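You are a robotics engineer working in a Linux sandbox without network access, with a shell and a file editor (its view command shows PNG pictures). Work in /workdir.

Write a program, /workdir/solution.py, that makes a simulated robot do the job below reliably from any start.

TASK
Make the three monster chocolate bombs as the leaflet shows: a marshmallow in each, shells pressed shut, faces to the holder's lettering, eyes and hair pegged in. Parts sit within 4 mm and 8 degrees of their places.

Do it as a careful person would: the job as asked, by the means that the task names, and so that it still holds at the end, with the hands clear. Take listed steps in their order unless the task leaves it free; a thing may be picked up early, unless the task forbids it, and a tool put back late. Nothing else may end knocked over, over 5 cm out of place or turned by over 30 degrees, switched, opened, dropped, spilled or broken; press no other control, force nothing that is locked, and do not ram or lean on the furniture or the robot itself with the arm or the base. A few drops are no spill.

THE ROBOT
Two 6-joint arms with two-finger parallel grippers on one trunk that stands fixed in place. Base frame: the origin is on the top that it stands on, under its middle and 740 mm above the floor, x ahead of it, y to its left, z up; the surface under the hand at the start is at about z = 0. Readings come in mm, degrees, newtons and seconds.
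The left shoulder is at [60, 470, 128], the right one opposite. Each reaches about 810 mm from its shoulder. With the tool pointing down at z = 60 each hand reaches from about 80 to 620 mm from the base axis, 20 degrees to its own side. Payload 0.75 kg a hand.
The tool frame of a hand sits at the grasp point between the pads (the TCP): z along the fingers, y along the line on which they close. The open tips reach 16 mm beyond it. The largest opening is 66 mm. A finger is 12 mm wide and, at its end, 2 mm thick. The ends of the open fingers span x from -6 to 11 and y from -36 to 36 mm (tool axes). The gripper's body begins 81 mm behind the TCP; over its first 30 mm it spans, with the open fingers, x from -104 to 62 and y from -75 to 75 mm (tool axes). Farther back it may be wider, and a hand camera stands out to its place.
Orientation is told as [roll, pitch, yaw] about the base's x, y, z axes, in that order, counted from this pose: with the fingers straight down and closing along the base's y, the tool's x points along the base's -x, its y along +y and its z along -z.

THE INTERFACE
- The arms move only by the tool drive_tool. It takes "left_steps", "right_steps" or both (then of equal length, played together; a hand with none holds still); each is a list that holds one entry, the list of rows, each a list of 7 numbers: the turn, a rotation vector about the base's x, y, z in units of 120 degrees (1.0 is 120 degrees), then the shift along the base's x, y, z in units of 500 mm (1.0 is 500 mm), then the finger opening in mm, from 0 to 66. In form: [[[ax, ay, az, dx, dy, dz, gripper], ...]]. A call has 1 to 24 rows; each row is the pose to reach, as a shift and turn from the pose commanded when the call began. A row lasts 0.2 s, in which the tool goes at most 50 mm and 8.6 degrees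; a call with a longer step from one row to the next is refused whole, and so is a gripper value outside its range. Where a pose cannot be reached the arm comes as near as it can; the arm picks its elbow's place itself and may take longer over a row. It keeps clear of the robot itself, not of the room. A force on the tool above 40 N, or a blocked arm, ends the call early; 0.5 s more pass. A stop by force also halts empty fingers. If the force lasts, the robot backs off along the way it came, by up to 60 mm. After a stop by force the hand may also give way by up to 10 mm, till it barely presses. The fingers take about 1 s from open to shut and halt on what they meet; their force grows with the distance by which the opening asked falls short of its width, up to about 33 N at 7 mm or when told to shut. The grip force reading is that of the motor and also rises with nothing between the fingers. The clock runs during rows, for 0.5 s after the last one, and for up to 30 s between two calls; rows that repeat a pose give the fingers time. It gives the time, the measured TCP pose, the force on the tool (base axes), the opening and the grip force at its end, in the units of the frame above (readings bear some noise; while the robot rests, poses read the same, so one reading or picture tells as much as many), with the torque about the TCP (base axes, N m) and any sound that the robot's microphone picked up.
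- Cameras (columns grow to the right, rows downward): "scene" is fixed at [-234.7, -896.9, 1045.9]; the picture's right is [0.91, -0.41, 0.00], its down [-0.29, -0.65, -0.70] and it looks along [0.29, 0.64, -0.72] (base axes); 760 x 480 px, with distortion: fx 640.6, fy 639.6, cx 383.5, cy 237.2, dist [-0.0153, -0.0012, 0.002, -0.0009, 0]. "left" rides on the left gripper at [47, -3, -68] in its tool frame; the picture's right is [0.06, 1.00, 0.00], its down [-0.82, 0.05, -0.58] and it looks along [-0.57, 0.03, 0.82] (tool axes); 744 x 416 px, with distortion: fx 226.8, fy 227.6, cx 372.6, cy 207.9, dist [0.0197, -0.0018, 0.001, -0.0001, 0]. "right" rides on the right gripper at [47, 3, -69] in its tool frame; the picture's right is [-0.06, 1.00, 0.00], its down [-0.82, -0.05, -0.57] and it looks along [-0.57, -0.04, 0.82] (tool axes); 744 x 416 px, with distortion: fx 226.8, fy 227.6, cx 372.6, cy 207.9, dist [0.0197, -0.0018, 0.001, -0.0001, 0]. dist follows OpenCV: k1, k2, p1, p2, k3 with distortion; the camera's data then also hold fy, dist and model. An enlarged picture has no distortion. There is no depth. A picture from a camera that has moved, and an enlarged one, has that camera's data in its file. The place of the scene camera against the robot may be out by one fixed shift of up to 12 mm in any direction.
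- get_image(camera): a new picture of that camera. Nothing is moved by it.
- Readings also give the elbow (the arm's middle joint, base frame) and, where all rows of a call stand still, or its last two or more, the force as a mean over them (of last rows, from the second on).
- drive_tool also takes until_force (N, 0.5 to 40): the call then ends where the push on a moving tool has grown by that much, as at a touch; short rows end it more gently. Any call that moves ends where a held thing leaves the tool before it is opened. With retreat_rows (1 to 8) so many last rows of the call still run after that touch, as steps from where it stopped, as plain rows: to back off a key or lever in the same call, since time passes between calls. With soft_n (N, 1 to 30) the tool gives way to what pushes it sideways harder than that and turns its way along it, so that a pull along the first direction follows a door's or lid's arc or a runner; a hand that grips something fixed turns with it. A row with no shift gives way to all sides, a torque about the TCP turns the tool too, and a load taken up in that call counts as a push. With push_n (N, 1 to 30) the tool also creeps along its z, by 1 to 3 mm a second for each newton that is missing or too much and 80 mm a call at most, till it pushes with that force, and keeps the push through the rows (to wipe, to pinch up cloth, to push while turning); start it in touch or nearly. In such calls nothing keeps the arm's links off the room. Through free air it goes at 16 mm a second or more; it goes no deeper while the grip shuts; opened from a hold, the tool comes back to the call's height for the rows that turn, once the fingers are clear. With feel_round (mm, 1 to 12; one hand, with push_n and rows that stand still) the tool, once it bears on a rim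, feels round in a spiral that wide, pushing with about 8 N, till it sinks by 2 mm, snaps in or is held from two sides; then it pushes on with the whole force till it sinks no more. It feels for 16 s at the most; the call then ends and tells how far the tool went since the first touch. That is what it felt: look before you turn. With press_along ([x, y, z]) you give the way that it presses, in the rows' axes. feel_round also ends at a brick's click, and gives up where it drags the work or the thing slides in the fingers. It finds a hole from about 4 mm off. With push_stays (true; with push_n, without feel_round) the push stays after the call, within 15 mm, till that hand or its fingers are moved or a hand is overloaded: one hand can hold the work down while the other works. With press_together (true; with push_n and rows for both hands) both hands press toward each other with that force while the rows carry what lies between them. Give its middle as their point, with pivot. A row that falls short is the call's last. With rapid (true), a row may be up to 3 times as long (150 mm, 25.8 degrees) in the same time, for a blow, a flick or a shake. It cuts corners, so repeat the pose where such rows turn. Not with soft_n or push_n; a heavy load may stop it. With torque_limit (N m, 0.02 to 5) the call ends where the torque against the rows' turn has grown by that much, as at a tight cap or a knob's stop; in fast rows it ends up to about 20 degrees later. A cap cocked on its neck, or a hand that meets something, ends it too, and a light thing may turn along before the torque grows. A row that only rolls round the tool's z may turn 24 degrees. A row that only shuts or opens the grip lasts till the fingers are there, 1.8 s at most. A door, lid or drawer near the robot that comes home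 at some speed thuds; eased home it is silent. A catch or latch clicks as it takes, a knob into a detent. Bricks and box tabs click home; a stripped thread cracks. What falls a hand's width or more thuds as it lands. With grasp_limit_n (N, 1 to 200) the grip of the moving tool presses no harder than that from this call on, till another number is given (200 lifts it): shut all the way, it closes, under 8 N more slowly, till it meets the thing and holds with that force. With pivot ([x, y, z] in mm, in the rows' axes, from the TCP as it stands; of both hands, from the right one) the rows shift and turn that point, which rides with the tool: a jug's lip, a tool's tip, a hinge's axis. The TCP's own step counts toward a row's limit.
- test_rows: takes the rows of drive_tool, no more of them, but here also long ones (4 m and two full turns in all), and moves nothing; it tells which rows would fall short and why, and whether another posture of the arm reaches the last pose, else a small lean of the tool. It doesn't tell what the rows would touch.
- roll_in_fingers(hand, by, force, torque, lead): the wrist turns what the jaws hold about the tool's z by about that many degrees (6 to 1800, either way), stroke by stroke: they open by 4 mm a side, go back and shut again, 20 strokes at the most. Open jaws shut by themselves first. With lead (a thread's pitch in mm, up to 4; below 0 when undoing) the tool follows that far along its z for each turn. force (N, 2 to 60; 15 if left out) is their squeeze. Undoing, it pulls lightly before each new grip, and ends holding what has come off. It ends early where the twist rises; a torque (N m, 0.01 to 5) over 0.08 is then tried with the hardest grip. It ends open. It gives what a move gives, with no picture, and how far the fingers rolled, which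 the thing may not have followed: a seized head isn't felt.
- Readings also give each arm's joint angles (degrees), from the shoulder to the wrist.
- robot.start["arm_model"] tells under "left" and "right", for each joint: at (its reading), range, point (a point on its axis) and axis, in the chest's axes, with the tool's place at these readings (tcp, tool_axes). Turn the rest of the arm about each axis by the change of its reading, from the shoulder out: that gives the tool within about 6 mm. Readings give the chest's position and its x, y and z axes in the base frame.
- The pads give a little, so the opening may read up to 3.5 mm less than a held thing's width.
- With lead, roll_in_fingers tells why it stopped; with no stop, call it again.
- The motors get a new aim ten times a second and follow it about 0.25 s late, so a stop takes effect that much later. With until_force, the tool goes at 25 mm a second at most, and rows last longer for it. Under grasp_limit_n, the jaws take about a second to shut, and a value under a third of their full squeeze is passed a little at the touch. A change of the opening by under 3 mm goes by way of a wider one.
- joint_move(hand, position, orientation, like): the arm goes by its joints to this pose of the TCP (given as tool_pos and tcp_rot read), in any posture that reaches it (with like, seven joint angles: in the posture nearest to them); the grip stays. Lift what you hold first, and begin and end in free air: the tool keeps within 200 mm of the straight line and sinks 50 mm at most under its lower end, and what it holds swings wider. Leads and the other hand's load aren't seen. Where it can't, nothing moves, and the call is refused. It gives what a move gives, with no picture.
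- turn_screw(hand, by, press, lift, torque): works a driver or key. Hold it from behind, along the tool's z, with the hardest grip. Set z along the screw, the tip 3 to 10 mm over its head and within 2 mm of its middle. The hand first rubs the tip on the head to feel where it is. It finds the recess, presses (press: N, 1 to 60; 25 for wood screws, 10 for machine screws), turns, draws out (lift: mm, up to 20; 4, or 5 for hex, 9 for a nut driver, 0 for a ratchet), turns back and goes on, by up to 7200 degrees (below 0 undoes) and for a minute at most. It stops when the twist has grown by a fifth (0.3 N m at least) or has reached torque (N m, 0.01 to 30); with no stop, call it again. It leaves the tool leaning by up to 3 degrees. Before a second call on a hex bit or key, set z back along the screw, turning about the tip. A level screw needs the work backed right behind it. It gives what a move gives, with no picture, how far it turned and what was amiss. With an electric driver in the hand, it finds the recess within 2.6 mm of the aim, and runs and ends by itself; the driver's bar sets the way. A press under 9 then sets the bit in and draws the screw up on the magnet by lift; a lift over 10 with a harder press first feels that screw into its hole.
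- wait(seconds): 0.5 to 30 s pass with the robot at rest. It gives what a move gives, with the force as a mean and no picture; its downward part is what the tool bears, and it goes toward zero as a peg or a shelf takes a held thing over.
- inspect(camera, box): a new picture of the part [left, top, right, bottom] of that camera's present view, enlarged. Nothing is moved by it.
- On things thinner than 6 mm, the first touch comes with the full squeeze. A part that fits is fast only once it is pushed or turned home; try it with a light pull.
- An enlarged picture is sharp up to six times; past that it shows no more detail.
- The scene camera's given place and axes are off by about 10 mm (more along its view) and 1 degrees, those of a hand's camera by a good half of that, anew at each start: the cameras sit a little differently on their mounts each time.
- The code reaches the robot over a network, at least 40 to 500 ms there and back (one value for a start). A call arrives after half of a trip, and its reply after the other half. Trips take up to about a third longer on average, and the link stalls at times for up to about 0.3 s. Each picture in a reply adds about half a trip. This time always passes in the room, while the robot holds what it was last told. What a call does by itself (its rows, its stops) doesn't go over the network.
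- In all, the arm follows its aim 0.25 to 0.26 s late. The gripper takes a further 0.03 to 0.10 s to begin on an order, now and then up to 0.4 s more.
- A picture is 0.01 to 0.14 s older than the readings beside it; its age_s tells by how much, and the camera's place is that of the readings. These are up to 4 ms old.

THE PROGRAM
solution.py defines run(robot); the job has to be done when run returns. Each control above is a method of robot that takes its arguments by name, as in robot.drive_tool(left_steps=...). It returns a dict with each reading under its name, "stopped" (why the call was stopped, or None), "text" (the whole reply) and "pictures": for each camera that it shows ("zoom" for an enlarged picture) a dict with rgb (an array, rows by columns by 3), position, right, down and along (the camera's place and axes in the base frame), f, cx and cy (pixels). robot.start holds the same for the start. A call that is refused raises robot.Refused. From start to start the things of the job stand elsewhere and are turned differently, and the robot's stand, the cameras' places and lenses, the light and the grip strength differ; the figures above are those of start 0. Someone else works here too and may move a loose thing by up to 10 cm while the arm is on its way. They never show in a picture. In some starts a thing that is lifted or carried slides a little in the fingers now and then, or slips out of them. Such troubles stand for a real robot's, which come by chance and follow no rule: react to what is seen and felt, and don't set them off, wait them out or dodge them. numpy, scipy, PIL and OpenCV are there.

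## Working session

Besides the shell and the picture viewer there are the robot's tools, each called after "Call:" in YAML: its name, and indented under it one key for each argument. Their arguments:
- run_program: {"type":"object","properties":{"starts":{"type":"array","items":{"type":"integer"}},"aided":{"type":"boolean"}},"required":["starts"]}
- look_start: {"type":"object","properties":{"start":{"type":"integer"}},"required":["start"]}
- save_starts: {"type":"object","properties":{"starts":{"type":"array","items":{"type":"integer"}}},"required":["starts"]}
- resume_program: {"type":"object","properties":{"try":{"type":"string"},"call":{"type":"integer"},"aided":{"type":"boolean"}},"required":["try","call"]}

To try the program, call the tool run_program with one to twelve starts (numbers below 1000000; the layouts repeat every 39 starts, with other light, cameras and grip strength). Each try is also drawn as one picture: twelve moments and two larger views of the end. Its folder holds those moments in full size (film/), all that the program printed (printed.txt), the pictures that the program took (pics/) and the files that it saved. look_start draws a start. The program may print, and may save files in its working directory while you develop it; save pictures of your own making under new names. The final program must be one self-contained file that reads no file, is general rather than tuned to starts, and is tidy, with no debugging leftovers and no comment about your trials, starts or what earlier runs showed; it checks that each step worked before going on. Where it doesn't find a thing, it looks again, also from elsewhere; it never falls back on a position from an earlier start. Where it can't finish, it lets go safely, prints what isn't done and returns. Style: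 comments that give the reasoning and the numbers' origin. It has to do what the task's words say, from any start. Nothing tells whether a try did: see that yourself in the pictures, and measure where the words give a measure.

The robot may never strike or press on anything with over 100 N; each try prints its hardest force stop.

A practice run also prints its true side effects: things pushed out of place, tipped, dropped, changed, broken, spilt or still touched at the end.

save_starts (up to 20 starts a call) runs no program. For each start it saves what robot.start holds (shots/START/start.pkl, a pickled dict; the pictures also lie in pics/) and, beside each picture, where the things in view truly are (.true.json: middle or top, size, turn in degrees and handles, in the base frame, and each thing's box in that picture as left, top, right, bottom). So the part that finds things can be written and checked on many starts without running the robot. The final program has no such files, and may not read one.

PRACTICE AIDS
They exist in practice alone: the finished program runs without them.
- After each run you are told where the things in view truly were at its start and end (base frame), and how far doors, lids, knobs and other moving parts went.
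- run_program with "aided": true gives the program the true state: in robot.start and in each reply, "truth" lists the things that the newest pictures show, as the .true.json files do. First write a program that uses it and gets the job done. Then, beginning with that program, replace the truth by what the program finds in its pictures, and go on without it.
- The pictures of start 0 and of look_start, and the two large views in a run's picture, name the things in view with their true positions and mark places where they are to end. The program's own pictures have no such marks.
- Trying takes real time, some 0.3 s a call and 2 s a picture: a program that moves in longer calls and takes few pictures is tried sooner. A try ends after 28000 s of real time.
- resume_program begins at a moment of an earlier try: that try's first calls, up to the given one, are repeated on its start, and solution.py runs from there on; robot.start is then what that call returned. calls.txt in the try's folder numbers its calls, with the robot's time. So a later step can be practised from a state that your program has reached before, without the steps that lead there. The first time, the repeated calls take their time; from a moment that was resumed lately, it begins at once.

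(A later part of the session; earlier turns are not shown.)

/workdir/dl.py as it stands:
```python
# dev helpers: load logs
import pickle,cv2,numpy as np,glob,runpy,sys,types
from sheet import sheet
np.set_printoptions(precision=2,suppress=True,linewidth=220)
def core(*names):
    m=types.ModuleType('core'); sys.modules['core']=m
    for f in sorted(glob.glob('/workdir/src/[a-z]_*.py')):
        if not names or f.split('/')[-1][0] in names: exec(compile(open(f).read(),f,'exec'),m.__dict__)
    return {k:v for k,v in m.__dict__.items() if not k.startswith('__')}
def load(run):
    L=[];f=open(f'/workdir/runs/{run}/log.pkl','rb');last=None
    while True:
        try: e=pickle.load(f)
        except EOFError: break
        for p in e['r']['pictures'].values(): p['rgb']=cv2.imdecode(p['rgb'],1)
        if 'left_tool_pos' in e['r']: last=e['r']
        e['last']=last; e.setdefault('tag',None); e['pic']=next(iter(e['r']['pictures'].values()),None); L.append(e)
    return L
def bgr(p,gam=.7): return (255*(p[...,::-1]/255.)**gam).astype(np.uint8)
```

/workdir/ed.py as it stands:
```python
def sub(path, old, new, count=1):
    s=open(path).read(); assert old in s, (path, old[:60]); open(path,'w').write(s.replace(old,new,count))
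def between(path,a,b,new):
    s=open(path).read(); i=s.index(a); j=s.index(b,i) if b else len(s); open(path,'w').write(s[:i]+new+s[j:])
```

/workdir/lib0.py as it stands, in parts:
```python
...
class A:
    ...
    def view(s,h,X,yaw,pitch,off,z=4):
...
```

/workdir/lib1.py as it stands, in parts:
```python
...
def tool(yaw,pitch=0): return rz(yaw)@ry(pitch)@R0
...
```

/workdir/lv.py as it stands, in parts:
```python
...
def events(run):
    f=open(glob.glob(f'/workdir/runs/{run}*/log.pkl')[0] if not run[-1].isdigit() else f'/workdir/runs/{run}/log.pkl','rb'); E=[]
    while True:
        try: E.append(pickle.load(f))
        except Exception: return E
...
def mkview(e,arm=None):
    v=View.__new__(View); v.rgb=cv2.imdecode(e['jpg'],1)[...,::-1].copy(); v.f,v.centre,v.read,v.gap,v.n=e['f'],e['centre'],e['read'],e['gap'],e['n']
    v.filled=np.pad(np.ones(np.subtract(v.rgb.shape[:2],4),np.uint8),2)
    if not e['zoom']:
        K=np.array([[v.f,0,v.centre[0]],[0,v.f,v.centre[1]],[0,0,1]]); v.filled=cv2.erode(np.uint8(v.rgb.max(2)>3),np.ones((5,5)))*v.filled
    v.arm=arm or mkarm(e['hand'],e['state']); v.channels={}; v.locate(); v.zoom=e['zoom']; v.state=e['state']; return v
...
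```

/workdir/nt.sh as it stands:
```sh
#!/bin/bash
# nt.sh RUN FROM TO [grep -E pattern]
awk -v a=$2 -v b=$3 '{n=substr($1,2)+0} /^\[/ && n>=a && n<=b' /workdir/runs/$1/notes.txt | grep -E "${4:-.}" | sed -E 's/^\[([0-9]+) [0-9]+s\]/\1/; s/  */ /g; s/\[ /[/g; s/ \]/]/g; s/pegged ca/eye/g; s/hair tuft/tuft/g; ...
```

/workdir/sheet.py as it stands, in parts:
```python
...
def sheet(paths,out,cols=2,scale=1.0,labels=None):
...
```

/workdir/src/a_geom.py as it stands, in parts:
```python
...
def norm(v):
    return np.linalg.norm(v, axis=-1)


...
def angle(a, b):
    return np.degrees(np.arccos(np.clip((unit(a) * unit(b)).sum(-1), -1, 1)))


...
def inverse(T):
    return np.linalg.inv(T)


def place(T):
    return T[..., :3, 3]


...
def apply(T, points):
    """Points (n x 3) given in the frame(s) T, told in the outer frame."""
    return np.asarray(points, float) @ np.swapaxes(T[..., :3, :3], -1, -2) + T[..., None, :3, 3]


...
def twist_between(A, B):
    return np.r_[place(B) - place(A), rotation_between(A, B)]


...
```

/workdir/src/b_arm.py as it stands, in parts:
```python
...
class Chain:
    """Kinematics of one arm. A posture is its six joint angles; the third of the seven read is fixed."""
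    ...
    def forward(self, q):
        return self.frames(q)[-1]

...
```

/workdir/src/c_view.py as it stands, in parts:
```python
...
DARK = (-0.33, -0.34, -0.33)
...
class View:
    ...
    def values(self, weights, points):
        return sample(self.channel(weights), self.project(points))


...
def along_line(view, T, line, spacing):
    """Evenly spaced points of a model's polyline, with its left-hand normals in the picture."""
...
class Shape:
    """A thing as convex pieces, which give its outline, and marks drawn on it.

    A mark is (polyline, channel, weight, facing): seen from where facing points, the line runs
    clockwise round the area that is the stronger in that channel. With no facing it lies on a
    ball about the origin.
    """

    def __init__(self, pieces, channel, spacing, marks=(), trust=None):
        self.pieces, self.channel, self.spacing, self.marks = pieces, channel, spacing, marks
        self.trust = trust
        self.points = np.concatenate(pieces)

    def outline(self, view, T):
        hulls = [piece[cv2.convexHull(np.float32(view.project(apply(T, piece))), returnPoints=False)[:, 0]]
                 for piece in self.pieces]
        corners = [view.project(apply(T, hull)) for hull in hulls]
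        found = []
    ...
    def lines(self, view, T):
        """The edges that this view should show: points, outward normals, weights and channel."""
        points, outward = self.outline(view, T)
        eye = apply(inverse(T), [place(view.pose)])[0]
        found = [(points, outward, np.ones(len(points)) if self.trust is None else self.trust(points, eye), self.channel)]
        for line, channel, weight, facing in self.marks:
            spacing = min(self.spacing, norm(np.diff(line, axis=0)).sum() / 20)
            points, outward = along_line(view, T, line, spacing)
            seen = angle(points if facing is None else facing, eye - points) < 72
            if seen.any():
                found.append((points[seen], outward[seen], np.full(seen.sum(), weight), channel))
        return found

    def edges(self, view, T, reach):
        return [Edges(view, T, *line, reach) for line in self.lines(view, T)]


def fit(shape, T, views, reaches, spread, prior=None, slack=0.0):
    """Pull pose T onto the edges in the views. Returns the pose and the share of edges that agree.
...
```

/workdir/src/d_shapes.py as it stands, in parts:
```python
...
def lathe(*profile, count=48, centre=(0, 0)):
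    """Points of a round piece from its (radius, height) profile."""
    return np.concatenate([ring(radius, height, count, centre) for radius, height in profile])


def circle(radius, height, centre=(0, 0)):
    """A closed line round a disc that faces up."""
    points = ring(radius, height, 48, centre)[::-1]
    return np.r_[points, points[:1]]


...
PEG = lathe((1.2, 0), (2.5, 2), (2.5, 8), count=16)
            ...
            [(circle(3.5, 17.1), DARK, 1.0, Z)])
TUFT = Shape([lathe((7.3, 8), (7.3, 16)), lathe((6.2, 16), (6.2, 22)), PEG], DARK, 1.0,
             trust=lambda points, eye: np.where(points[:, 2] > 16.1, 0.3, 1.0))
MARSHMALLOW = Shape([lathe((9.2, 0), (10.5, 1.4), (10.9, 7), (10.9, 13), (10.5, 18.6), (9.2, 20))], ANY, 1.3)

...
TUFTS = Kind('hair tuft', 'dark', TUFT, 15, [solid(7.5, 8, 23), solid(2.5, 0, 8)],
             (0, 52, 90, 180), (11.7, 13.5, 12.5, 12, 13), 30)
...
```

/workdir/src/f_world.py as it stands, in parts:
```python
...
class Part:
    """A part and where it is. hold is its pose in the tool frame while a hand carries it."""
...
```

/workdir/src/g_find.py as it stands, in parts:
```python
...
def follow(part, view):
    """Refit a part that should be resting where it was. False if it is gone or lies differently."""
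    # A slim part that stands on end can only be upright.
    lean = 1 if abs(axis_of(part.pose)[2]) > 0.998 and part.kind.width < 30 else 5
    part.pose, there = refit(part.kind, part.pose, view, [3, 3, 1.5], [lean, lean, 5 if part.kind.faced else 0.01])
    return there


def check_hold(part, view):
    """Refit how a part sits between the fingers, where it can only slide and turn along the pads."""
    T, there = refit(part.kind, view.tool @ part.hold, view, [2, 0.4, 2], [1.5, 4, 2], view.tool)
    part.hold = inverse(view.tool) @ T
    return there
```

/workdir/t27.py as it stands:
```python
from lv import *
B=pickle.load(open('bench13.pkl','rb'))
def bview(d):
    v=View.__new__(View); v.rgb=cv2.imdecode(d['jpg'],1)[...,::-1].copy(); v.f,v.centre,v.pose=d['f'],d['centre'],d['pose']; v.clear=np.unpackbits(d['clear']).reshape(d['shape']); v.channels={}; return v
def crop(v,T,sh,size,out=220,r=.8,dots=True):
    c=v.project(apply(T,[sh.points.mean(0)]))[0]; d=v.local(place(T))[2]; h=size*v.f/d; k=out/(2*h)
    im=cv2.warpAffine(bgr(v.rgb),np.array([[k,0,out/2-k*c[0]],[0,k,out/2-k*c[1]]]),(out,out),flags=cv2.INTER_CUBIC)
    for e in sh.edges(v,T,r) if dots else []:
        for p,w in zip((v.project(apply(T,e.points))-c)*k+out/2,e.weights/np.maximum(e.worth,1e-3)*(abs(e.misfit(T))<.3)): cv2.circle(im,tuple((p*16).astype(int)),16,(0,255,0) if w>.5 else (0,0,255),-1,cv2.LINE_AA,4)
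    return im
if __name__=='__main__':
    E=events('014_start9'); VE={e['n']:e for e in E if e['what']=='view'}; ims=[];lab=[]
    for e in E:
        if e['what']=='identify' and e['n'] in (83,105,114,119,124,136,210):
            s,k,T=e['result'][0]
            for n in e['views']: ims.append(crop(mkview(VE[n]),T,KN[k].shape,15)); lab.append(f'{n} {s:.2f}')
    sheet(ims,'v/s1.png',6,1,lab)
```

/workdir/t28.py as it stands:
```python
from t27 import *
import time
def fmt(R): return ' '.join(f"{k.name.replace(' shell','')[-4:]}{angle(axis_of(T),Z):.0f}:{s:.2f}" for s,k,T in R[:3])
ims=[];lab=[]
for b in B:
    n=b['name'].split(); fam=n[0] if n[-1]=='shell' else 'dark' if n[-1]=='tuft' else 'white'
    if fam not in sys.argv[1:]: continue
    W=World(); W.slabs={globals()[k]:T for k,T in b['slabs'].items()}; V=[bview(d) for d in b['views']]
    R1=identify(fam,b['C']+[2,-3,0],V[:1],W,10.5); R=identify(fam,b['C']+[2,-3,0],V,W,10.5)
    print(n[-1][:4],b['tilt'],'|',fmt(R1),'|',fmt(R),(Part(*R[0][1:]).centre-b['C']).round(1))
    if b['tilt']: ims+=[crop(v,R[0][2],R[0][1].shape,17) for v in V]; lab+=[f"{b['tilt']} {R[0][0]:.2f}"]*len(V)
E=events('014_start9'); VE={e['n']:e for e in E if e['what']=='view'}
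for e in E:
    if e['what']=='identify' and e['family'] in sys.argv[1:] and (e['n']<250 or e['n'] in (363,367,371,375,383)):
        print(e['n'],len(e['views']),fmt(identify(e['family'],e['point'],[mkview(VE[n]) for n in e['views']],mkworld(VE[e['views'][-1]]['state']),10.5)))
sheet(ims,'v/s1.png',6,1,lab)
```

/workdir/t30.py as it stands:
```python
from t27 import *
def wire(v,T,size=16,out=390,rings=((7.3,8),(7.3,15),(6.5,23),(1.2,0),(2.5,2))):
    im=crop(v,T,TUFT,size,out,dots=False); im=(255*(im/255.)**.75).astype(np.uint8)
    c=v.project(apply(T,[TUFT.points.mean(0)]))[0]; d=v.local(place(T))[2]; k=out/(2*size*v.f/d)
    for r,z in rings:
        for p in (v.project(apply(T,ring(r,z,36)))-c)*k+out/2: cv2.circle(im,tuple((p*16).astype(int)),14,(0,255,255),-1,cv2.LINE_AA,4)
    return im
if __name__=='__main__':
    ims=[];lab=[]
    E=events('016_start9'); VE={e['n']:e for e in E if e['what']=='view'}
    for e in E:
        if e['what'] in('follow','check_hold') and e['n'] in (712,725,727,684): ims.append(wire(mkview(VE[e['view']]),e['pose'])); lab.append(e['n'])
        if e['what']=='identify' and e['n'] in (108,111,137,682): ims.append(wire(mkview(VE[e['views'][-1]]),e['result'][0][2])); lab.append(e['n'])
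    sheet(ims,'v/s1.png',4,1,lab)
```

View /workdir/v/s1.png

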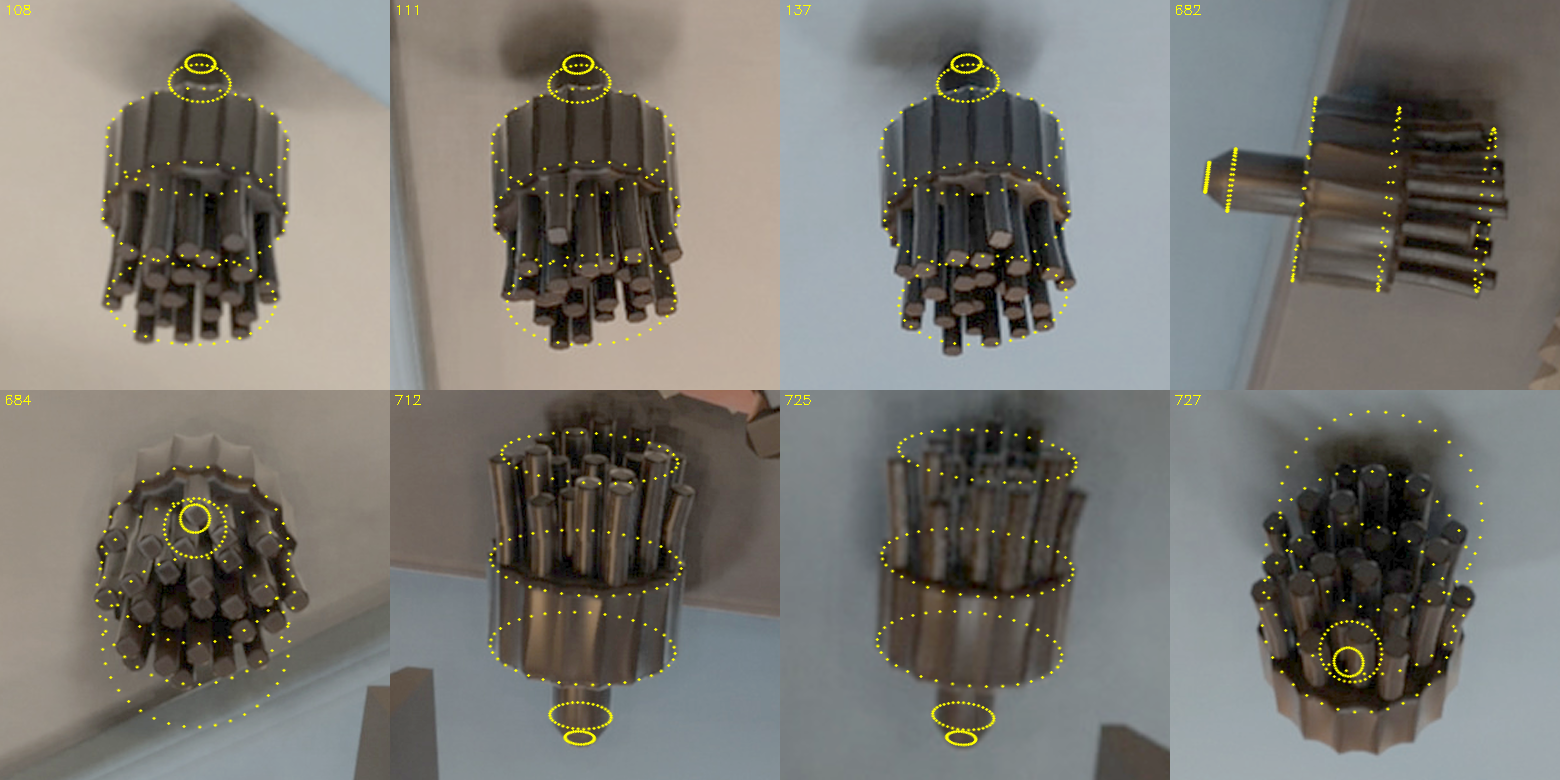

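```bash
cd /workdir; python3 - <<'E'
from ed import *
sub('src/c_view.py','''    clockwise round the area that is the stronger in that channel. With no facing it lies on a
    ball about the origin.
    """

    def __init__(self, pieces, channel, spacing, marks=(), trust=None):''','''    clockwise round the area that is the stronger in that channel. With no facing it lies on a
    ball about the origin. A weight, and the trust in the outline, may be a function of the
    points and the camera's place.
    """

    def __init__(self, pieces, channel, spacing, marks=(), trust=1.0):''')
between('src/c_view.py','        points, outward = self.outline(view, T)\n        eye','    def edges(self, view','''        eye = apply(inverse(T), [place(view.pose)])[0]
        found = [(*self.outline(view, T), self.trust, self.channel)]
        for line, channel, weight, facing in self.marks:
            spacing = min(self.spacing, norm(np.diff(line, axis=0)).sum() / 20)
            points, outward = along_line(view, T, line, spacing)
            seen = angle(points if facing is None else facing, eye - points) < 72
            if seen.any():
                found.append((points[seen], outward[seen], weight, channel))
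        return [(points, outward, weight(points, eye) if callable(weight) else np.full(len(points), weight), channel)
                for points, outward, weight, channel in found]

''')
between('src/d_shapes.py','TUFT = Shape','MARSHMALLOW = Shape','''

def side_on(eye):
    """0 for a tuft seen from above, where its glossy cup mirrors the ground; 1 from 45 degrees on."""
    return np.clip((angle(eye, Z) - 25) / 20, 0, 1)


def tuft_outline(points, eye):
    """The hair is ragged, and the cup's lower edge shows only from the side."""
    return np.select([points[:, 2] > 15.5, points[:, 2] < 14], [0.4, 0.1 + 0.9 * side_on(eye)], 1.0)


def tuft_rim(points, eye):
    """From above, the cup's dark rim shows on the side where no hair hides it."""
    return (points[:, :2] @ eye[:2] > 0) * (1 - side_on(eye))


TUFT = Shape([lathe((7.35, 8), (7.35, 15.3)), lathe((5.9, 15.3), (6.4, 22.6)), PEG], DARK, 1.0,
             [(circle(7.1, 15.3), DARK, tuft_rim, Z)], tuft_outline)
''')
E
cat > t31.py <<'E'
from t30 import *
ims=[];lab=[]
E=events('016_start9'); VE={e['n']:e for e in E if e['what']=='view'}; corr=np.zeros(3)
for e in E:
    if e['what'] in('follow','check_hold') and e['kind']=='hair tuft' and e['n'] not in (673,710):
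        v=mkview(VE[e['view']]); p=Part(TUFTS,e['prior'].copy())
        if e['what']=='follow': ok=follow(p,v); T=p.pose; corr=inverse(e['pose'])@T
        else: p.hold=inverse(v.tool)@e['prior']@corr; pr=v.tool@p.hold; ok=check_hold(p,v); T=v.tool@p.hold
        print(e['n'],e['what'],ok,round(fit(TUFT,T,[v],(.7,),np.full(6,.01))[1],2),twist_between(e['prior'] if e['what']=='follow' else pr,T).round(1))
        ims.append(wire(v,T,out=310)); lab.append(f"{e['n']} {e['what'][-4:]}")
sheet(ims,'v/s1.png',5,1,lab)
E
python3 t31.py; python3 t28.py dark | cut -c1-150; python3 t31.py >/dev/null
```

```text
597 follow True 0.71 [-0.3 -0.1 -0.7  0.  -0.1 -0. ]
605 check_hold True 0.77 [-0.4  0.1 -1.  -0.2 -2.4 -0. ]
648 follow True 0.71 [-2.5  0.5 -0.8 -0.1 -0.2  0. ]
650 follow True 0.71 [-0.3  0.2 -0.3  0.   0.   0. ]
658 check_hold True 0.65 [-0.2 -0.2 -0.9  0.6  1.3 -0. ]
684 follow True 0.63 [ 0.   1.7 -0.5  0.1 -0.2  0. ]
696 check_hold True 0.76 [-1.6 -0.4 -1.   0.5  1.7 -0.1]
712 follow True 0.74 [-1.7  0.8 -0.7 -0.6  3.7 -1.8]
719 check_hold True 0.73 [-0.4 -0.5  0.3 -1.   0.9 -0.5]
725 follow True 0.75 [ 0.8 -1.1  0.1 -1.2  1.2 -1.5]
727 follow True 0.72 [ 0.2  0.2  1.1  2.9 -3.1 -0.2]
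739 check_hold True 0.69 [ 1.   0.1 -1.   2.8 -3.  -0.1]
756 follow False 0.18 [0. 0. 0. 0. 0. 0.]
tuft 90 | tuft89:0.80 tuft58:0.47 tuft0:0.43 | tuft90:0.79 tuft51:0.36 tuft180:0.31 [-1.2 -0.6  0.5]
tuft 180 | tuft0:0.79 tuft50:0.75 tuft180:0.69 | tuft180:0.69 tuft0:0.64 tuft46:0.40 [ 1.5 -0.1 -1.2]
tuft 0 | tuft180:0.54 tuft0:0.48 tuft100:0.43 | tuft0:0.73 tuft180:0.56 tuft49:0.36 [ 0.2 -0.5 -0.9]
tuft 0 | tuft0:0.76 tuft45:0.53 tuft180:0.52 | tuft0:0.67 tuft180:0.58 tuft48:0.30 [-0.3  0.2 -0.5]
tuft 180 | tuft180:0.75 tuft91:0.36 tuft0:0.34 | tuft180:0.74 tuft49:0.38 tuft93:0.29 [-0.9  0.1 -0.9]
tuft 0 | tuft0:0.73 tuft180:0.58 tuft45:0.49 | tuft0:0.71 tuft180:0.43 tuft50:0.34 [-0.2  0.2 -0.7]
107 1 tuft0:0.70 tuft87:0.62 tuft180:0.45
126 1 tuft0:0.70 tuft90:0.69 tuft72:0.66
129 2 tuft0:0.65 tuft54:0.52 tuft180:0.46
140 1 tuft0:0.74 tuft71:0.55 tuft89:0.54
```

View /workdir/v/s1.png

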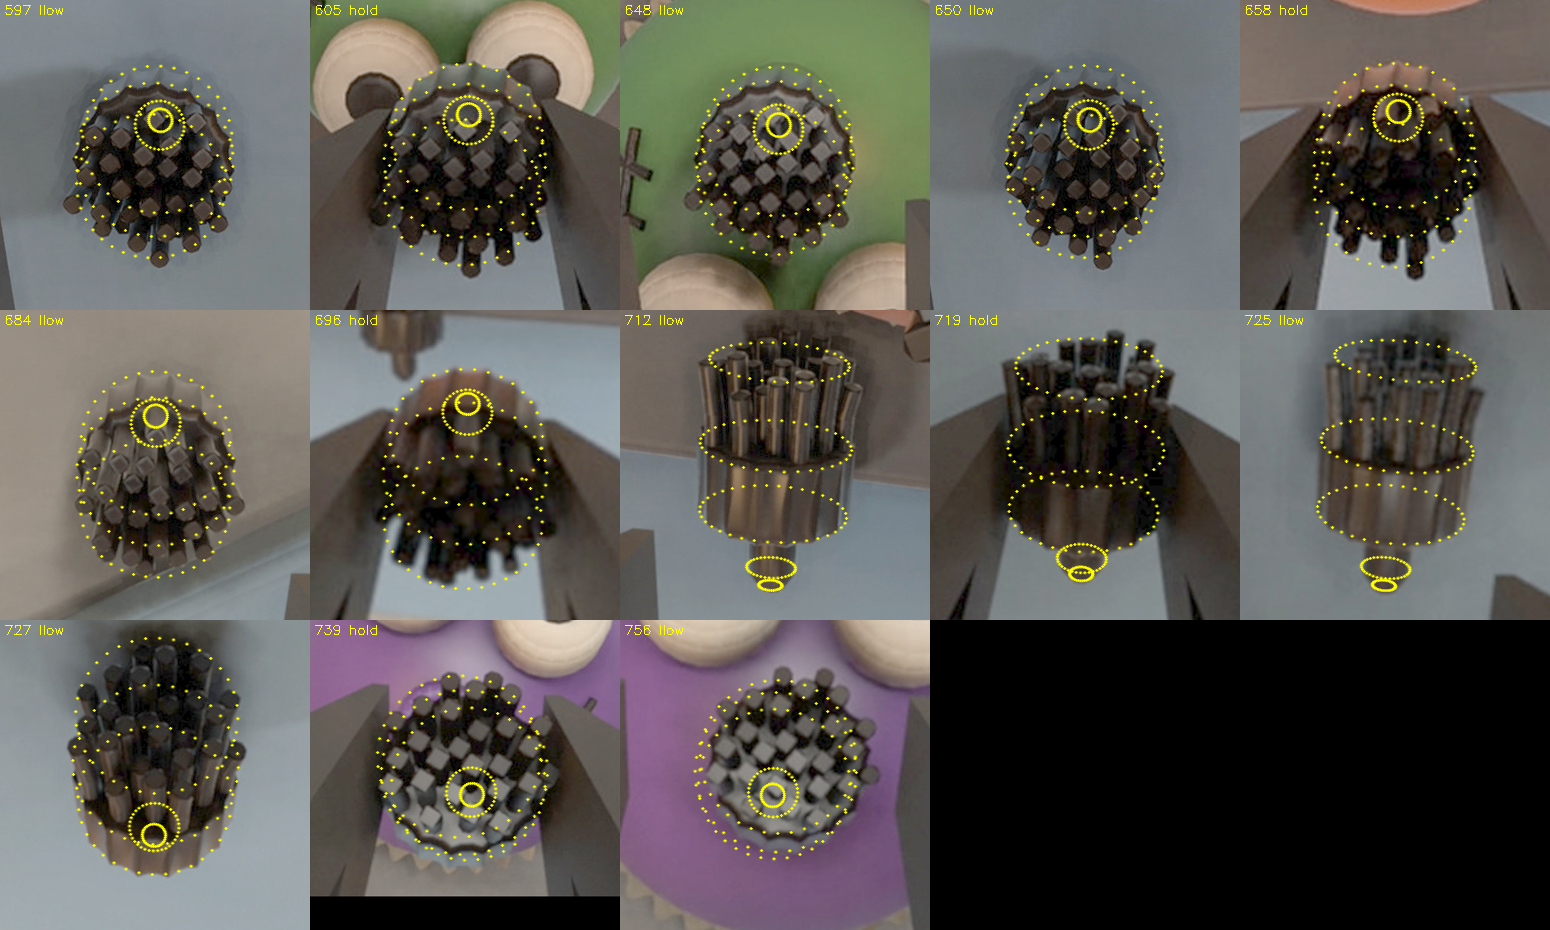

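```bash
cd /workdir; grep -n "heard" exp/*.py | head -3; grep -h "heard" runs/016_start9/notes.txt | cut -c1-160; cat > t32.py <<'E'
from lv import *
R=[]
for run in ('014_start4','014_start9','015_start9','016_start9','016_start6'):
    for e in events(run):
        if e['what']=='drive' and e['push'] is None and e['pace']<=.5 and e['pace']!=.3 and e['ok']:
            c=Chain(e['hand']); m=place(c.forward(e['read']))-place(c.forward(e['goal'])); 
            R.append([e['pace'],m[2],e['force'][2],norm(m[:2]),norm(e['force'][:2]),norm((place(c.forward(e['read']))-place(c.base))[:2]),e['n'],int(run[:3])])
R=np.array(R)
for p in np.unique(R[:,0]):
    r=R[R[:,0]==p]; print(p,len(r),'z',np.percentile(r[:,1],[1,10,50,90,99]),'Fz',np.percentile(r[:,2],[1,10,50,90,99]),'xy',np.percentile(r[:,3],[50,90,99]))
print(R[(R[:,2]>7)|(abs(R[:,1])>3)&(R[:,0]<.2)].round(1))
E
python3 t32.py; W=150 ./nt.sh 016_start9 255 330 'push|descend|hold|base|follow|heard|PLAN' | head -50
```

```text
[326 558s] TEXT ['heard: snap']
[403 685s] TEXT ['heard: snap']
[562 935s] TEXT ['heard: snap']
256 follow mm True 1 moved [0.6 0.4 0.9 0.2 -0.1 0] [263.8 104.6 36] tilt 0.5@-144 yaw 5
256 PLAN gF [359 394 29] tilt 1 cost 0.1 left lean 8 to goal [276.1 -65.2 49.1] tilt 0.1@-176 yaw 5 0.2s
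259 follow gF True 0.85 moved [-2.1 -0 0.9 1.7 -0.6 0.6] [357.4 393.4 17.9] tilt 1.8@-157 yaw 8
262 descend 3 miss [1 0.2 1.4] rot 0.4 F [1.4 -0.7 1.7]
266 hold gF True 0.7 moved [-0.1 1.1 -0 -0.2 0.7 -0.6] [283.9 -31.3 81.9] tilt 0.2@27 yaw 5
266 base gB True 0.81 moved [-1.9 0.4 0.4 -0.1 -0 -0] [274.2 -64.8 26.5] tilt 0.1@102 yaw 5
270 descend 4 miss [-0.1 0 3.7] rot 0.4 F [-2.1 4.7 0.6]
271 push 0 miss [-0.6 1 -3.8] F [0.3 -1.7 -1.9] gap 53.4
272 push 0 miss [-0.6 1.8 -3.5] F [4.2 -6.7 -0.3] gap 53.4
273 push -5 miss [-0.2 1.3 -1.5] F [1.6 -2.8 2.6] gap 53.4
275 push 0 miss [-0.3 1.5 -1.6] F [3.6 -4.8 4.1] gap 53.4
276 push 0 miss [0.5 0.2 -5.1] F [-1.9 3.7 -0.6] gap 53.4
278 push 0 miss [-0.9 0.4 -2] F [0.6 -0.5 1] gap 53.4
279 push -10 miss [-0.3 1.1 -0.5] F [2.1 -3.7 13.5] gap 53.5
281 push 0 miss [0 0.6 -1.1] F [-2.7 7.3 0.2] gap 53.5
282 push 0 miss [-0.4 -0.6 -2.1] F [0.1 1 -2] gap 53.0
284 push 0 miss [-1.6 1.6 -1.3] F [4.6 -8.2 1.4] gap 53.0
285 push -15 miss [-0.7 -0.8 -0.6] F [-1 3.2 8.3] gap 53.0
287 push 0 miss [-0.8 -0.4 -1] F [-0.2 1.9 1.4] gap 53.0
288 push 0 miss [-0.5 -0.6 -1.5] F [0.4 -0.9 -2] gap 53.0
290 push 0 miss [-1.3 1.7 -2.2] F [4 -5.8 1.1] gap 53.2
291 push -20 miss [-0.6 -0.3 -0.2] F [-0.3 1.9 11.7] gap 52.7
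293 push 0 miss [-0.5 -0.7 -0.3] F [-0.8 3.7 2.4] gap 52.7
294 push 0 miss [0.7 1.3 -4.6] F [1.5 -1.7 -2.4] gap 52.7
296 push 0 miss [-0.9 1.3 -1.4] F [2.6 -6.5 0.8] gap 52.7
297 push -26 miss [-0.5 -0.9 0.7] F [1 -0.6 18.4] gap 52.4
299 push 0 miss [-0.4 -1.1 0.2] F [-1.2 2 2.3] gap 52.4
300 push 0 miss [-0.5 0.6 -6.6] F [-1.1 3.9 -2.5] gap 52.4
302 push 0 miss [-1.1 1.5 -0.9] F [2.9 -4.6 2.4] gap 52.4
303 push 0 miss [-1 1.3 -0.7] F [-0.7 4.2 -0.7] gap 52.4
306 follow gF True 0.72 moved [1.7 -1.8 1.3 0.5 -2 -4.8] [275.8 -66.6 50.8] tilt 2.1@-170 yaw 0
306 PLAN oF [160 368 28] tilt 1 cost 0.4 left lean 15 to goal [269.9 17.6 49] tilt 0.2@26 yaw 5 0.2s
308 follow oF True 0.87 moved [0.4 0.4 0.9 -1 0.1 0.3] [160.9 368 17.1] tilt 0.4@95 yaw -176
311 descend 3 miss [-0 0.1 -0.9] rot 0.3 F [0.3 -1.3 2.7]
316 hold oF True 0.81 moved [0.5 -0.9 -1.4 1.8 -1.2 1.4] [245 38.5 78.1] tilt 2.0@-130 yaw 6
316 base oB True 0.76 moved [-0.5 -0.3 1.2 -0.1 -0.1 -0] [269.3 17.2 27.1] tilt 0.1@135 yaw 5
323 descend 7 miss [-0.6 0.3 2.7] rot 1 F [0.4 -2.2 1]
324 push 0 miss [0.3 -1.3 -2.1] F [0.8 -2.3 1.3] gap 51.4
325 push 0 miss [0.1 -0.9 0.4] F [1 -2.1 1.2] gap 51.4
326 TEXT ['heard: snap']
326 push -5 miss [0.2 -1.3 1.5] F [0.4 -2.2 6.7] gap 51.4
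328 push 0 miss [0.2 -2.3 1.5] F [0.1 -0.6 4.7] gap 51.4
329 push 0 miss [1.1 -2.6 0.1] F [0 1 -3.2] gap 51.4Traceback (most recent call last):
  File "/workdir/t32.py", line 4, in <module>
    for e in events(run):
             ~~~~~~^^^^^
  File "/workdir/lv.py", line 6, in events
    f=open(glob.glob(f'/workdir/runs/{run}*/log.pkl')[0] if not run[-1].isdigit() else f'/workdir/runs/{run}/log.pkl','rb'); E=[]
FileNotFoundError: [Errno 2] No such file or directory: '/workdir/runs/015_start9/log.pkl'
```

```bash
cd /workdir; sed -i "s/'015_start9',//" t32.py; python3 t32.py; cat t22.py | head -30; df -h /workdir | tail -1; du -sh runs/016_start9
```

```text
0.1 127 z [-2.86 -1.26  0.36  2.63  3.63] Fz [-2.6  -0.88  1.4   6.16 17.51] xy [0.77 1.74 2.31]
0.15 70 z [-2.36 -1.11  0.23  1.18  2.76] Fz [-0.52  0.09  1.5   2.3   3.47] xy [0.95 1.74 2.12]
0.5 70 z [-9.05 -2.19  0.25  2.46  4.26] Fz [-1.82 -1.01  0.9   2.1   2.82] xy [1.57 2.9  4.21]
[[  0.1   3.3  -0.6   0.5   0.4 576.  155.   14. ]
 [  0.1   1.3   7.9   0.6   2.2 494.3 333.   14. ]
 [  0.1   1.1  10.4   0.8   0.9 494.5 334.   14. ]
 [  0.1   1.1  10.    0.8   0.5 494.5 335.   14. ]
 [  0.1   5.6  -1.    1.6   7.5 616.7 250.   16. ]
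 [  0.1   3.5  -0.8   1.1   9.1 616.6 252.   16. ]
 [  0.1   3.5   9.3   0.1   0.9 482.6 687.   16. ]
 [  0.1   3.5  10.8   0.1   2.5 482.7 688.   16. ]
 [  0.1   3.5  15.4   0.3   3.  482.9 689.   16. ]
 [  0.1   3.6  18.    0.4   4.2 483.  690.   16. ]
 [  0.1   3.6  20.2   0.4   6.  483.  691.   16. ]
 [  0.1   2.7   7.7   0.8   1.6 390.5 731.   16. ]
 [  0.1   2.6   9.1   0.7   2.4 390.5 732.   16. ]
 [  0.1   2.5  13.2   0.7   2.8 390.4 733.   16. ]
 [  0.1   2.6  16.1   0.7   1.6 390.4 734.   16. ]
 [  0.1   3.2   1.9   0.1   0.8 443.9 141.   16. ]]
from lv import *
E=events(sys.argv[1])
a,b=int(sys.argv[2]),int(sys.argv[3])
for e in E:
    if e['what']=='drive' and a<=e['n']<=b:
        r0,a0=e['before']
        print(e['n'],e['hand'][0],'want',(e['goal']-r0),'daim',(e['aim']-a0),'moved',e['read']-r0,'err',e['read']-e['goal'],'lag',e['aim']-e['read']+e['sag'],'bias',e['bias'], 'P' if e['push'] is not None else '')
/dev/vda        252G  2.0G   80G   3% /
78M	runs/016_start9
```

```bash
cd /workdir; python3 t22.py 016_start9 247 252 | cut -c1-260; python3 t22.py 016_start9 265 272 | cut -c1-260;  python3 t22.py 016_start9 317 325 | cut -c1-260
```

```text
248 r want [ -0.05  -8.77  20.94  -2.14 -12.37   9.96] daim [ -0.26  -8.63  20.33  -2.17 -11.97  10.01] moved [  0.01  -8.21  21.5   -2.09 -12.69   9.9 ] err [ 0.07  0.56  0.56  0.04 -0.32 -0.06] lag [-0.14 -1.49  1.37  0.11 -0.65 -0.01] bias [-0.15 -0.85  1.0
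249 r want [ 0.   -0.41  0.77 -0.21 -1.16  0.  ] daim [-0.   -0.27  0.91 -0.2  -1.25 -0.01] moved [-0.01 -0.58  1.5  -0.   -1.61  0.  ] err [-0.01 -0.17  0.72  0.2  -0.45  0.  ] lag [-0.13 -1.19  0.79 -0.08 -0.28 -0.03] bias [-0.15 -0.73  0.55  0.1  -0.22 -0.3
250 r want [ 0.    0.3  -0.11 -0.15 -0.26  0.  ] daim [ 0.    1.26 -0.69 -0.1  -0.38  0.  ] moved [ 0.01 -0.05 -0.45 -0.49 -0.13  0.  ] err [ 0.01 -0.35 -0.34 -0.35  0.13  0.  ] lag [-0.14  0.12  0.55  0.32 -0.52 -0.03] bias [-0.15 -0.47  0.55  0.17 -0.32 -0.3
251 r want [ 0.    0.34  0.35  0.32 -0.14  0.  ] daim [ 0.    0.26  0.76  0.3  -0.11 -0.  ] moved [-0.01  0.02  0.71  0.3  -0.4   0.  ] err [-0.01 -0.33  0.36 -0.02 -0.26  0.  ] lag [-0.12  0.36  0.6   0.32 -0.23 -0.03] bias [-0.15 -0.22  0.27  0.18 -0.32 -0.3
252 r want [ 0.    0.33 -0.38  0.06  0.27  0.  ] daim [ 0.    0.25 -1.12  0.06  0.35 -0.  ] moved [ 0.01  0.31 -0.97  0.    0.62  0.  ] err [ 0.01 -0.02 -0.6  -0.06  0.35  0.  ] lag [-0.13  0.29  0.45  0.38 -0.5  -0.03] bias [-0.15 -0.21  0.72  0.23 -0.59 -0.3
265 l want [ 54.09  38.83 -65.58  -2.71  21.23  54.82] daim [ 54.5   39.12 -65.64  -2.71  21.38  54.87] moved [ 54.4   38.76 -65.87  -3.09  21.47  55.5 ] err [ 0.31 -0.07 -0.28 -0.38  0.24  0.68] lag [ 0.12  0.46 -0.49  0.06  0.12 -0.17] bias [ 0.23 -0.06 -0.3
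267 l want [  2.64   7.39 -10.97  -0.64   3.19   3.32] daim [  2.95   7.29 -11.26  -0.93   3.43   3.94] moved [  2.66   6.88 -10.5   -0.58   2.85   3.2 ] err [ 0.03 -0.51  0.46  0.06 -0.34 -0.12] lag [ 0.41  0.94 -1.24 -0.28  0.7   0.58] bias [ 0.22  0.32 -0.7
268 l want [ 0.    0.68  0.84 -0.1  -1.14  0.  ] daim [-0.    0.55  1.8  -0.09 -1.56 -0.03] moved [ 0.08  0.51  1.05 -0.11 -1.55  0.2 ] err [ 0.08 -0.17  0.2  -0.01 -0.42  0.2 ] lag [ 0.33  0.99 -0.49 -0.26  0.69  0.34] bias [ 0.22  0.45 -0.86 -0.14  0.75  0.2
269 l want [ 0.    0.3   0.41 -0.19 -0.32  0.  ] daim [-0.    0.25  0.46 -0.19 -0.42  0.  ] moved [-0.01  0.48  0.59 -0.1  -0.    0.1 ] err [-0.01  0.18  0.17  0.08  0.32  0.1 ] lag [ 0.34  0.76 -0.61 -0.35  0.26  0.24] bias [ 0.22  0.31 -0.99 -0.2   0.51  0.2
271 l want [ 0.   -0.15  0.44  0.04 -0.43  0.  ] daim [ 0.   -1.    0.47  0.1  -0.41 -0.  ] moved [ 0.   -0.02 -0.04  0.   -0.23  0.  ] err [ 0.    0.13 -0.48 -0.04  0.2   0.  ] lag [ 0.3  -0.32 -0.09 -0.12  0.14  0.24] bias [ 0.22  0.31 -0.99 -0.2   0.51  0.2
272 l want [ 0.   -0.04  0.81  0.05 -0.6   0.  ] daim [ 0.    0.08  0.33  0.09 -0.41  0.  ] moved [ 0.03 -0.01  0.09  0.01 -0.3   0.  ] err [ 0.03  0.03 -0.71 -0.04  0.3   0.  ] lag [ 0.28 -0.22  0.14 -0.03  0.04  0.24] bias [ 0.22  0.31 -0.99 -0.2   0.51  0.2
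317 l want [-2.82  5.04 -5.98  3.09 -0.76 -5.54] daim [-3.34  4.91 -5.88  3.3  -1.14 -5.78] moved [-2.73  5.15 -6.22  3.32 -0.8  -5.7 ] err [ 0.09  0.11 -0.24  0.24 -0.04 -0.16] lag [-0.39  0.68 -0.82 -0.07  0.26 -0.54] bias [-0.17  0.21 -0.46 -0.14  0.42 -0.2
318 l want [ 0.    0.53  0.96 -0.6  -1.22  0.  ] daim [ 0.02  0.56  1.74 -0.8  -1.22 -0.  ] moved [-0.03  0.59  0.77 -0.71 -1.42 -0.3 ] err [-0.03  0.06 -0.19 -0.11 -0.2  -0.3 ] lag [-0.34  0.65  0.16 -0.15  0.46 -0.24] bias [-0.17  0.16 -0.31 -0.05  0.58 -0.2
319 l want [ 0.    0.29  0.54  0.13 -0.46  0.  ] daim [ 0.    0.31  0.5   0.34 -0.51 -0.  ] moved [-0.04  0.28  0.7  -0.11 -0.82  0.  ] err [-0.04 -0.01  0.16 -0.24 -0.37  0.  ] lag [-0.3   0.68 -0.05  0.3   0.77 -0.24] bias [-0.17  0.17 -0.43  0.11  0.85 -0.2
324 l want [ 0.    0.14  0.12  0.16 -0.1   0.92] daim [ 0.    0.28  0.4   0.16 -0.43  1.18] moved [-0.03  0.05  0.31  0.19 -0.01  1.  ] err [-0.03 -0.09  0.19  0.03  0.09  0.08] lag [-0.27  0.76 -0.2   0.21  0.73 -0.06] bias [-0.17  0.17 -0.43  0.11  0.85 -0.2
325 l want [ 0.    0.27  0.04  0.02 -0.52  0.  ] daim [-0.    0.18  0.22  0.05 -0.57  0.  ] moved [-0.01  0.28  0.06 -0.01 -0.32  0.2 ] err [-0.01  0.01  0.03 -0.03  0.2   0.2 ] lag [-0.26  0.66 -0.05  0.27  0.48 -0.26] bias [-0.17  0.17 -0.43  0.11  0.85 -0.2
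```

```bash
cd /workdir; python3 - <<'E'
import json,glob,collections
C=collections.Counter()
for s in sorted(glob.glob('shots/*')):
    T={}
    for f in glob.glob(s+'/pics/*.true.json')+glob.glob(s+'/*.true.json'):
        d=json.load(open(f))
        L=[v for v in d.values() if isinstance(v,list) and v and isinstance(v[0],dict)]
        for t in (L[0] if L else []):
            if 'centre' in t: T[(t['name'],tuple(t['centre']))]=t
    for t in T.values():
        n=t['name'].split()[-1]
        if n in('eye','tuft'): C[(n,round(t['centre'][2]),round(t.get('tilt',0)/10)*10)]+=1
print(sorted(C.items()))
E
W=150 ./nt.sh 016_start9 356 420 'push|descend|hold|base|follow|heard|PLAN' | head -24
```

```text
[(('eye', 6, 50), 1), (('eye', 7, 90), 8), (('eye', 8, 90), 1), (('eye', 9, 0), 22), (('eye', 9, 120), 1), (('eye', 9, 180), 5), (('eye', 21, 0), 182), (('eye', 21, 180), 10), (('eye', 26, 0), 1), (('tuft', 7, 90), 2), (('tuft', 8, 90), 1), (('tuft', 12, 0), 15), (('tuft', 12, 180), 3), (('tuft', 19, 90), 4), (('tuft', 24, 0), 92)]
356 push 0 miss [-0.4 -0.2 -0.6] F [1.6 -2.6 0.3] gap 51.4
359 follow oF True 0.77 moved [-0.7 -0.2 -2.2 0.1 -0.6 1.5] [268.6 17 48] tilt 0.7@-178 yaw 6
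359 PLAN pF [402 251 30] tilt 0 cost 0.1 left lean 7 to goal [263.2 104.1 49.1] tilt 0.3@-159 yaw 5 0.2s
362 follow pF True 0.78 moved [-1.6 0.3 -0.1 2.1 -0.6 0.2] [400 250.9 18] tilt 2.6@-104 yaw 117
366 descend 4 miss [-0.3 -0.1 0.2] rot 1.9 F [1.6 -1.3 1.5]
370 hold pF False 0.55 moved [0.6 0.1 0.9 -1.5 -0.1 -0] [299.1 101.3 83.1] tilt 1.4@93 yaw 5
370 base pB True 0.81 moved [-0.7 0.5 0.7 0 0 -0] [262.5 104.7 26.8] tilt 0.0@-1 yaw 5
375 descend 5 miss [0.4 0.1 1.1] rot 0.6 F [1.5 -1.3 1.6]
376 push 0 miss [0.3 -0 -3.5] F [0.6 0 1.4] gap 52.6
377 push 0 miss [0.4 0.3 -1.5] F [0.4 -0.1 1] gap 52.6
378 push -5 miss [0.3 0.1 0.1] F [0.8 -0.9 7.3] gap 52.8
379 push -10 miss [0.4 0.1 0.2] F [-0.8 2.3 8.8] gap 52.7
380 push -15 miss [0.5 0.1 0.3] F [-0.8 2.4 12.6] gap 52.7
381 push -20 miss [0.4 0.1 0.3] F [2.1 -2.8 14.2] gap 52.7
382 push -26 miss [0.5 0.1 0.6] F [1.2 -1.6 22.8] gap 52.7
383 push 0 miss [0.6 0.1 0.2] F [1.1 -1.1 5.6] gap 52.7
386 follow pF True 0.74 moved [-0.8 0.1 -0.8 -0.6 -0.7 2.3] [261.7 104.8 49] tilt 1.0@139 yaw 7
386 PLAN eye [166 -70 20] tilt 0 cost 0 right lean 0 to goal [279.4 -57.2 71.4] tilt 2.1@-170 yaw 0 1.5s
389 follow eye True 0.98 moved [-0.2 0.4 -0.9 -0.5 -0.8 0] [166.2 -70 11] tilt 0.9@144 yaw 3
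392 descend 3 miss [-1.2 0.2 0.3] rot 0.5 F [0.7 1.5 1.5]
396 hold eye True 0.92 moved [-0.2 0.4 -0.3 -2.4 0.4 -0.1] [282 -40.3 107.6] tilt 2.2@136 yaw -77
396 base gF True 0.8 moved [1.2 0.1 -0.3 -0.4 -1.5 -0.1] [277 -66.4 50.5] tilt 1.5@166 yaw -0
400 descend 4 miss [0.2 0.2 -0] rot 0.4 F [0.1 1.1 1.1]
401 push 0 miss [-0 0.3 -5.1] F [-0.7 0 0.6] gap 13.6
```

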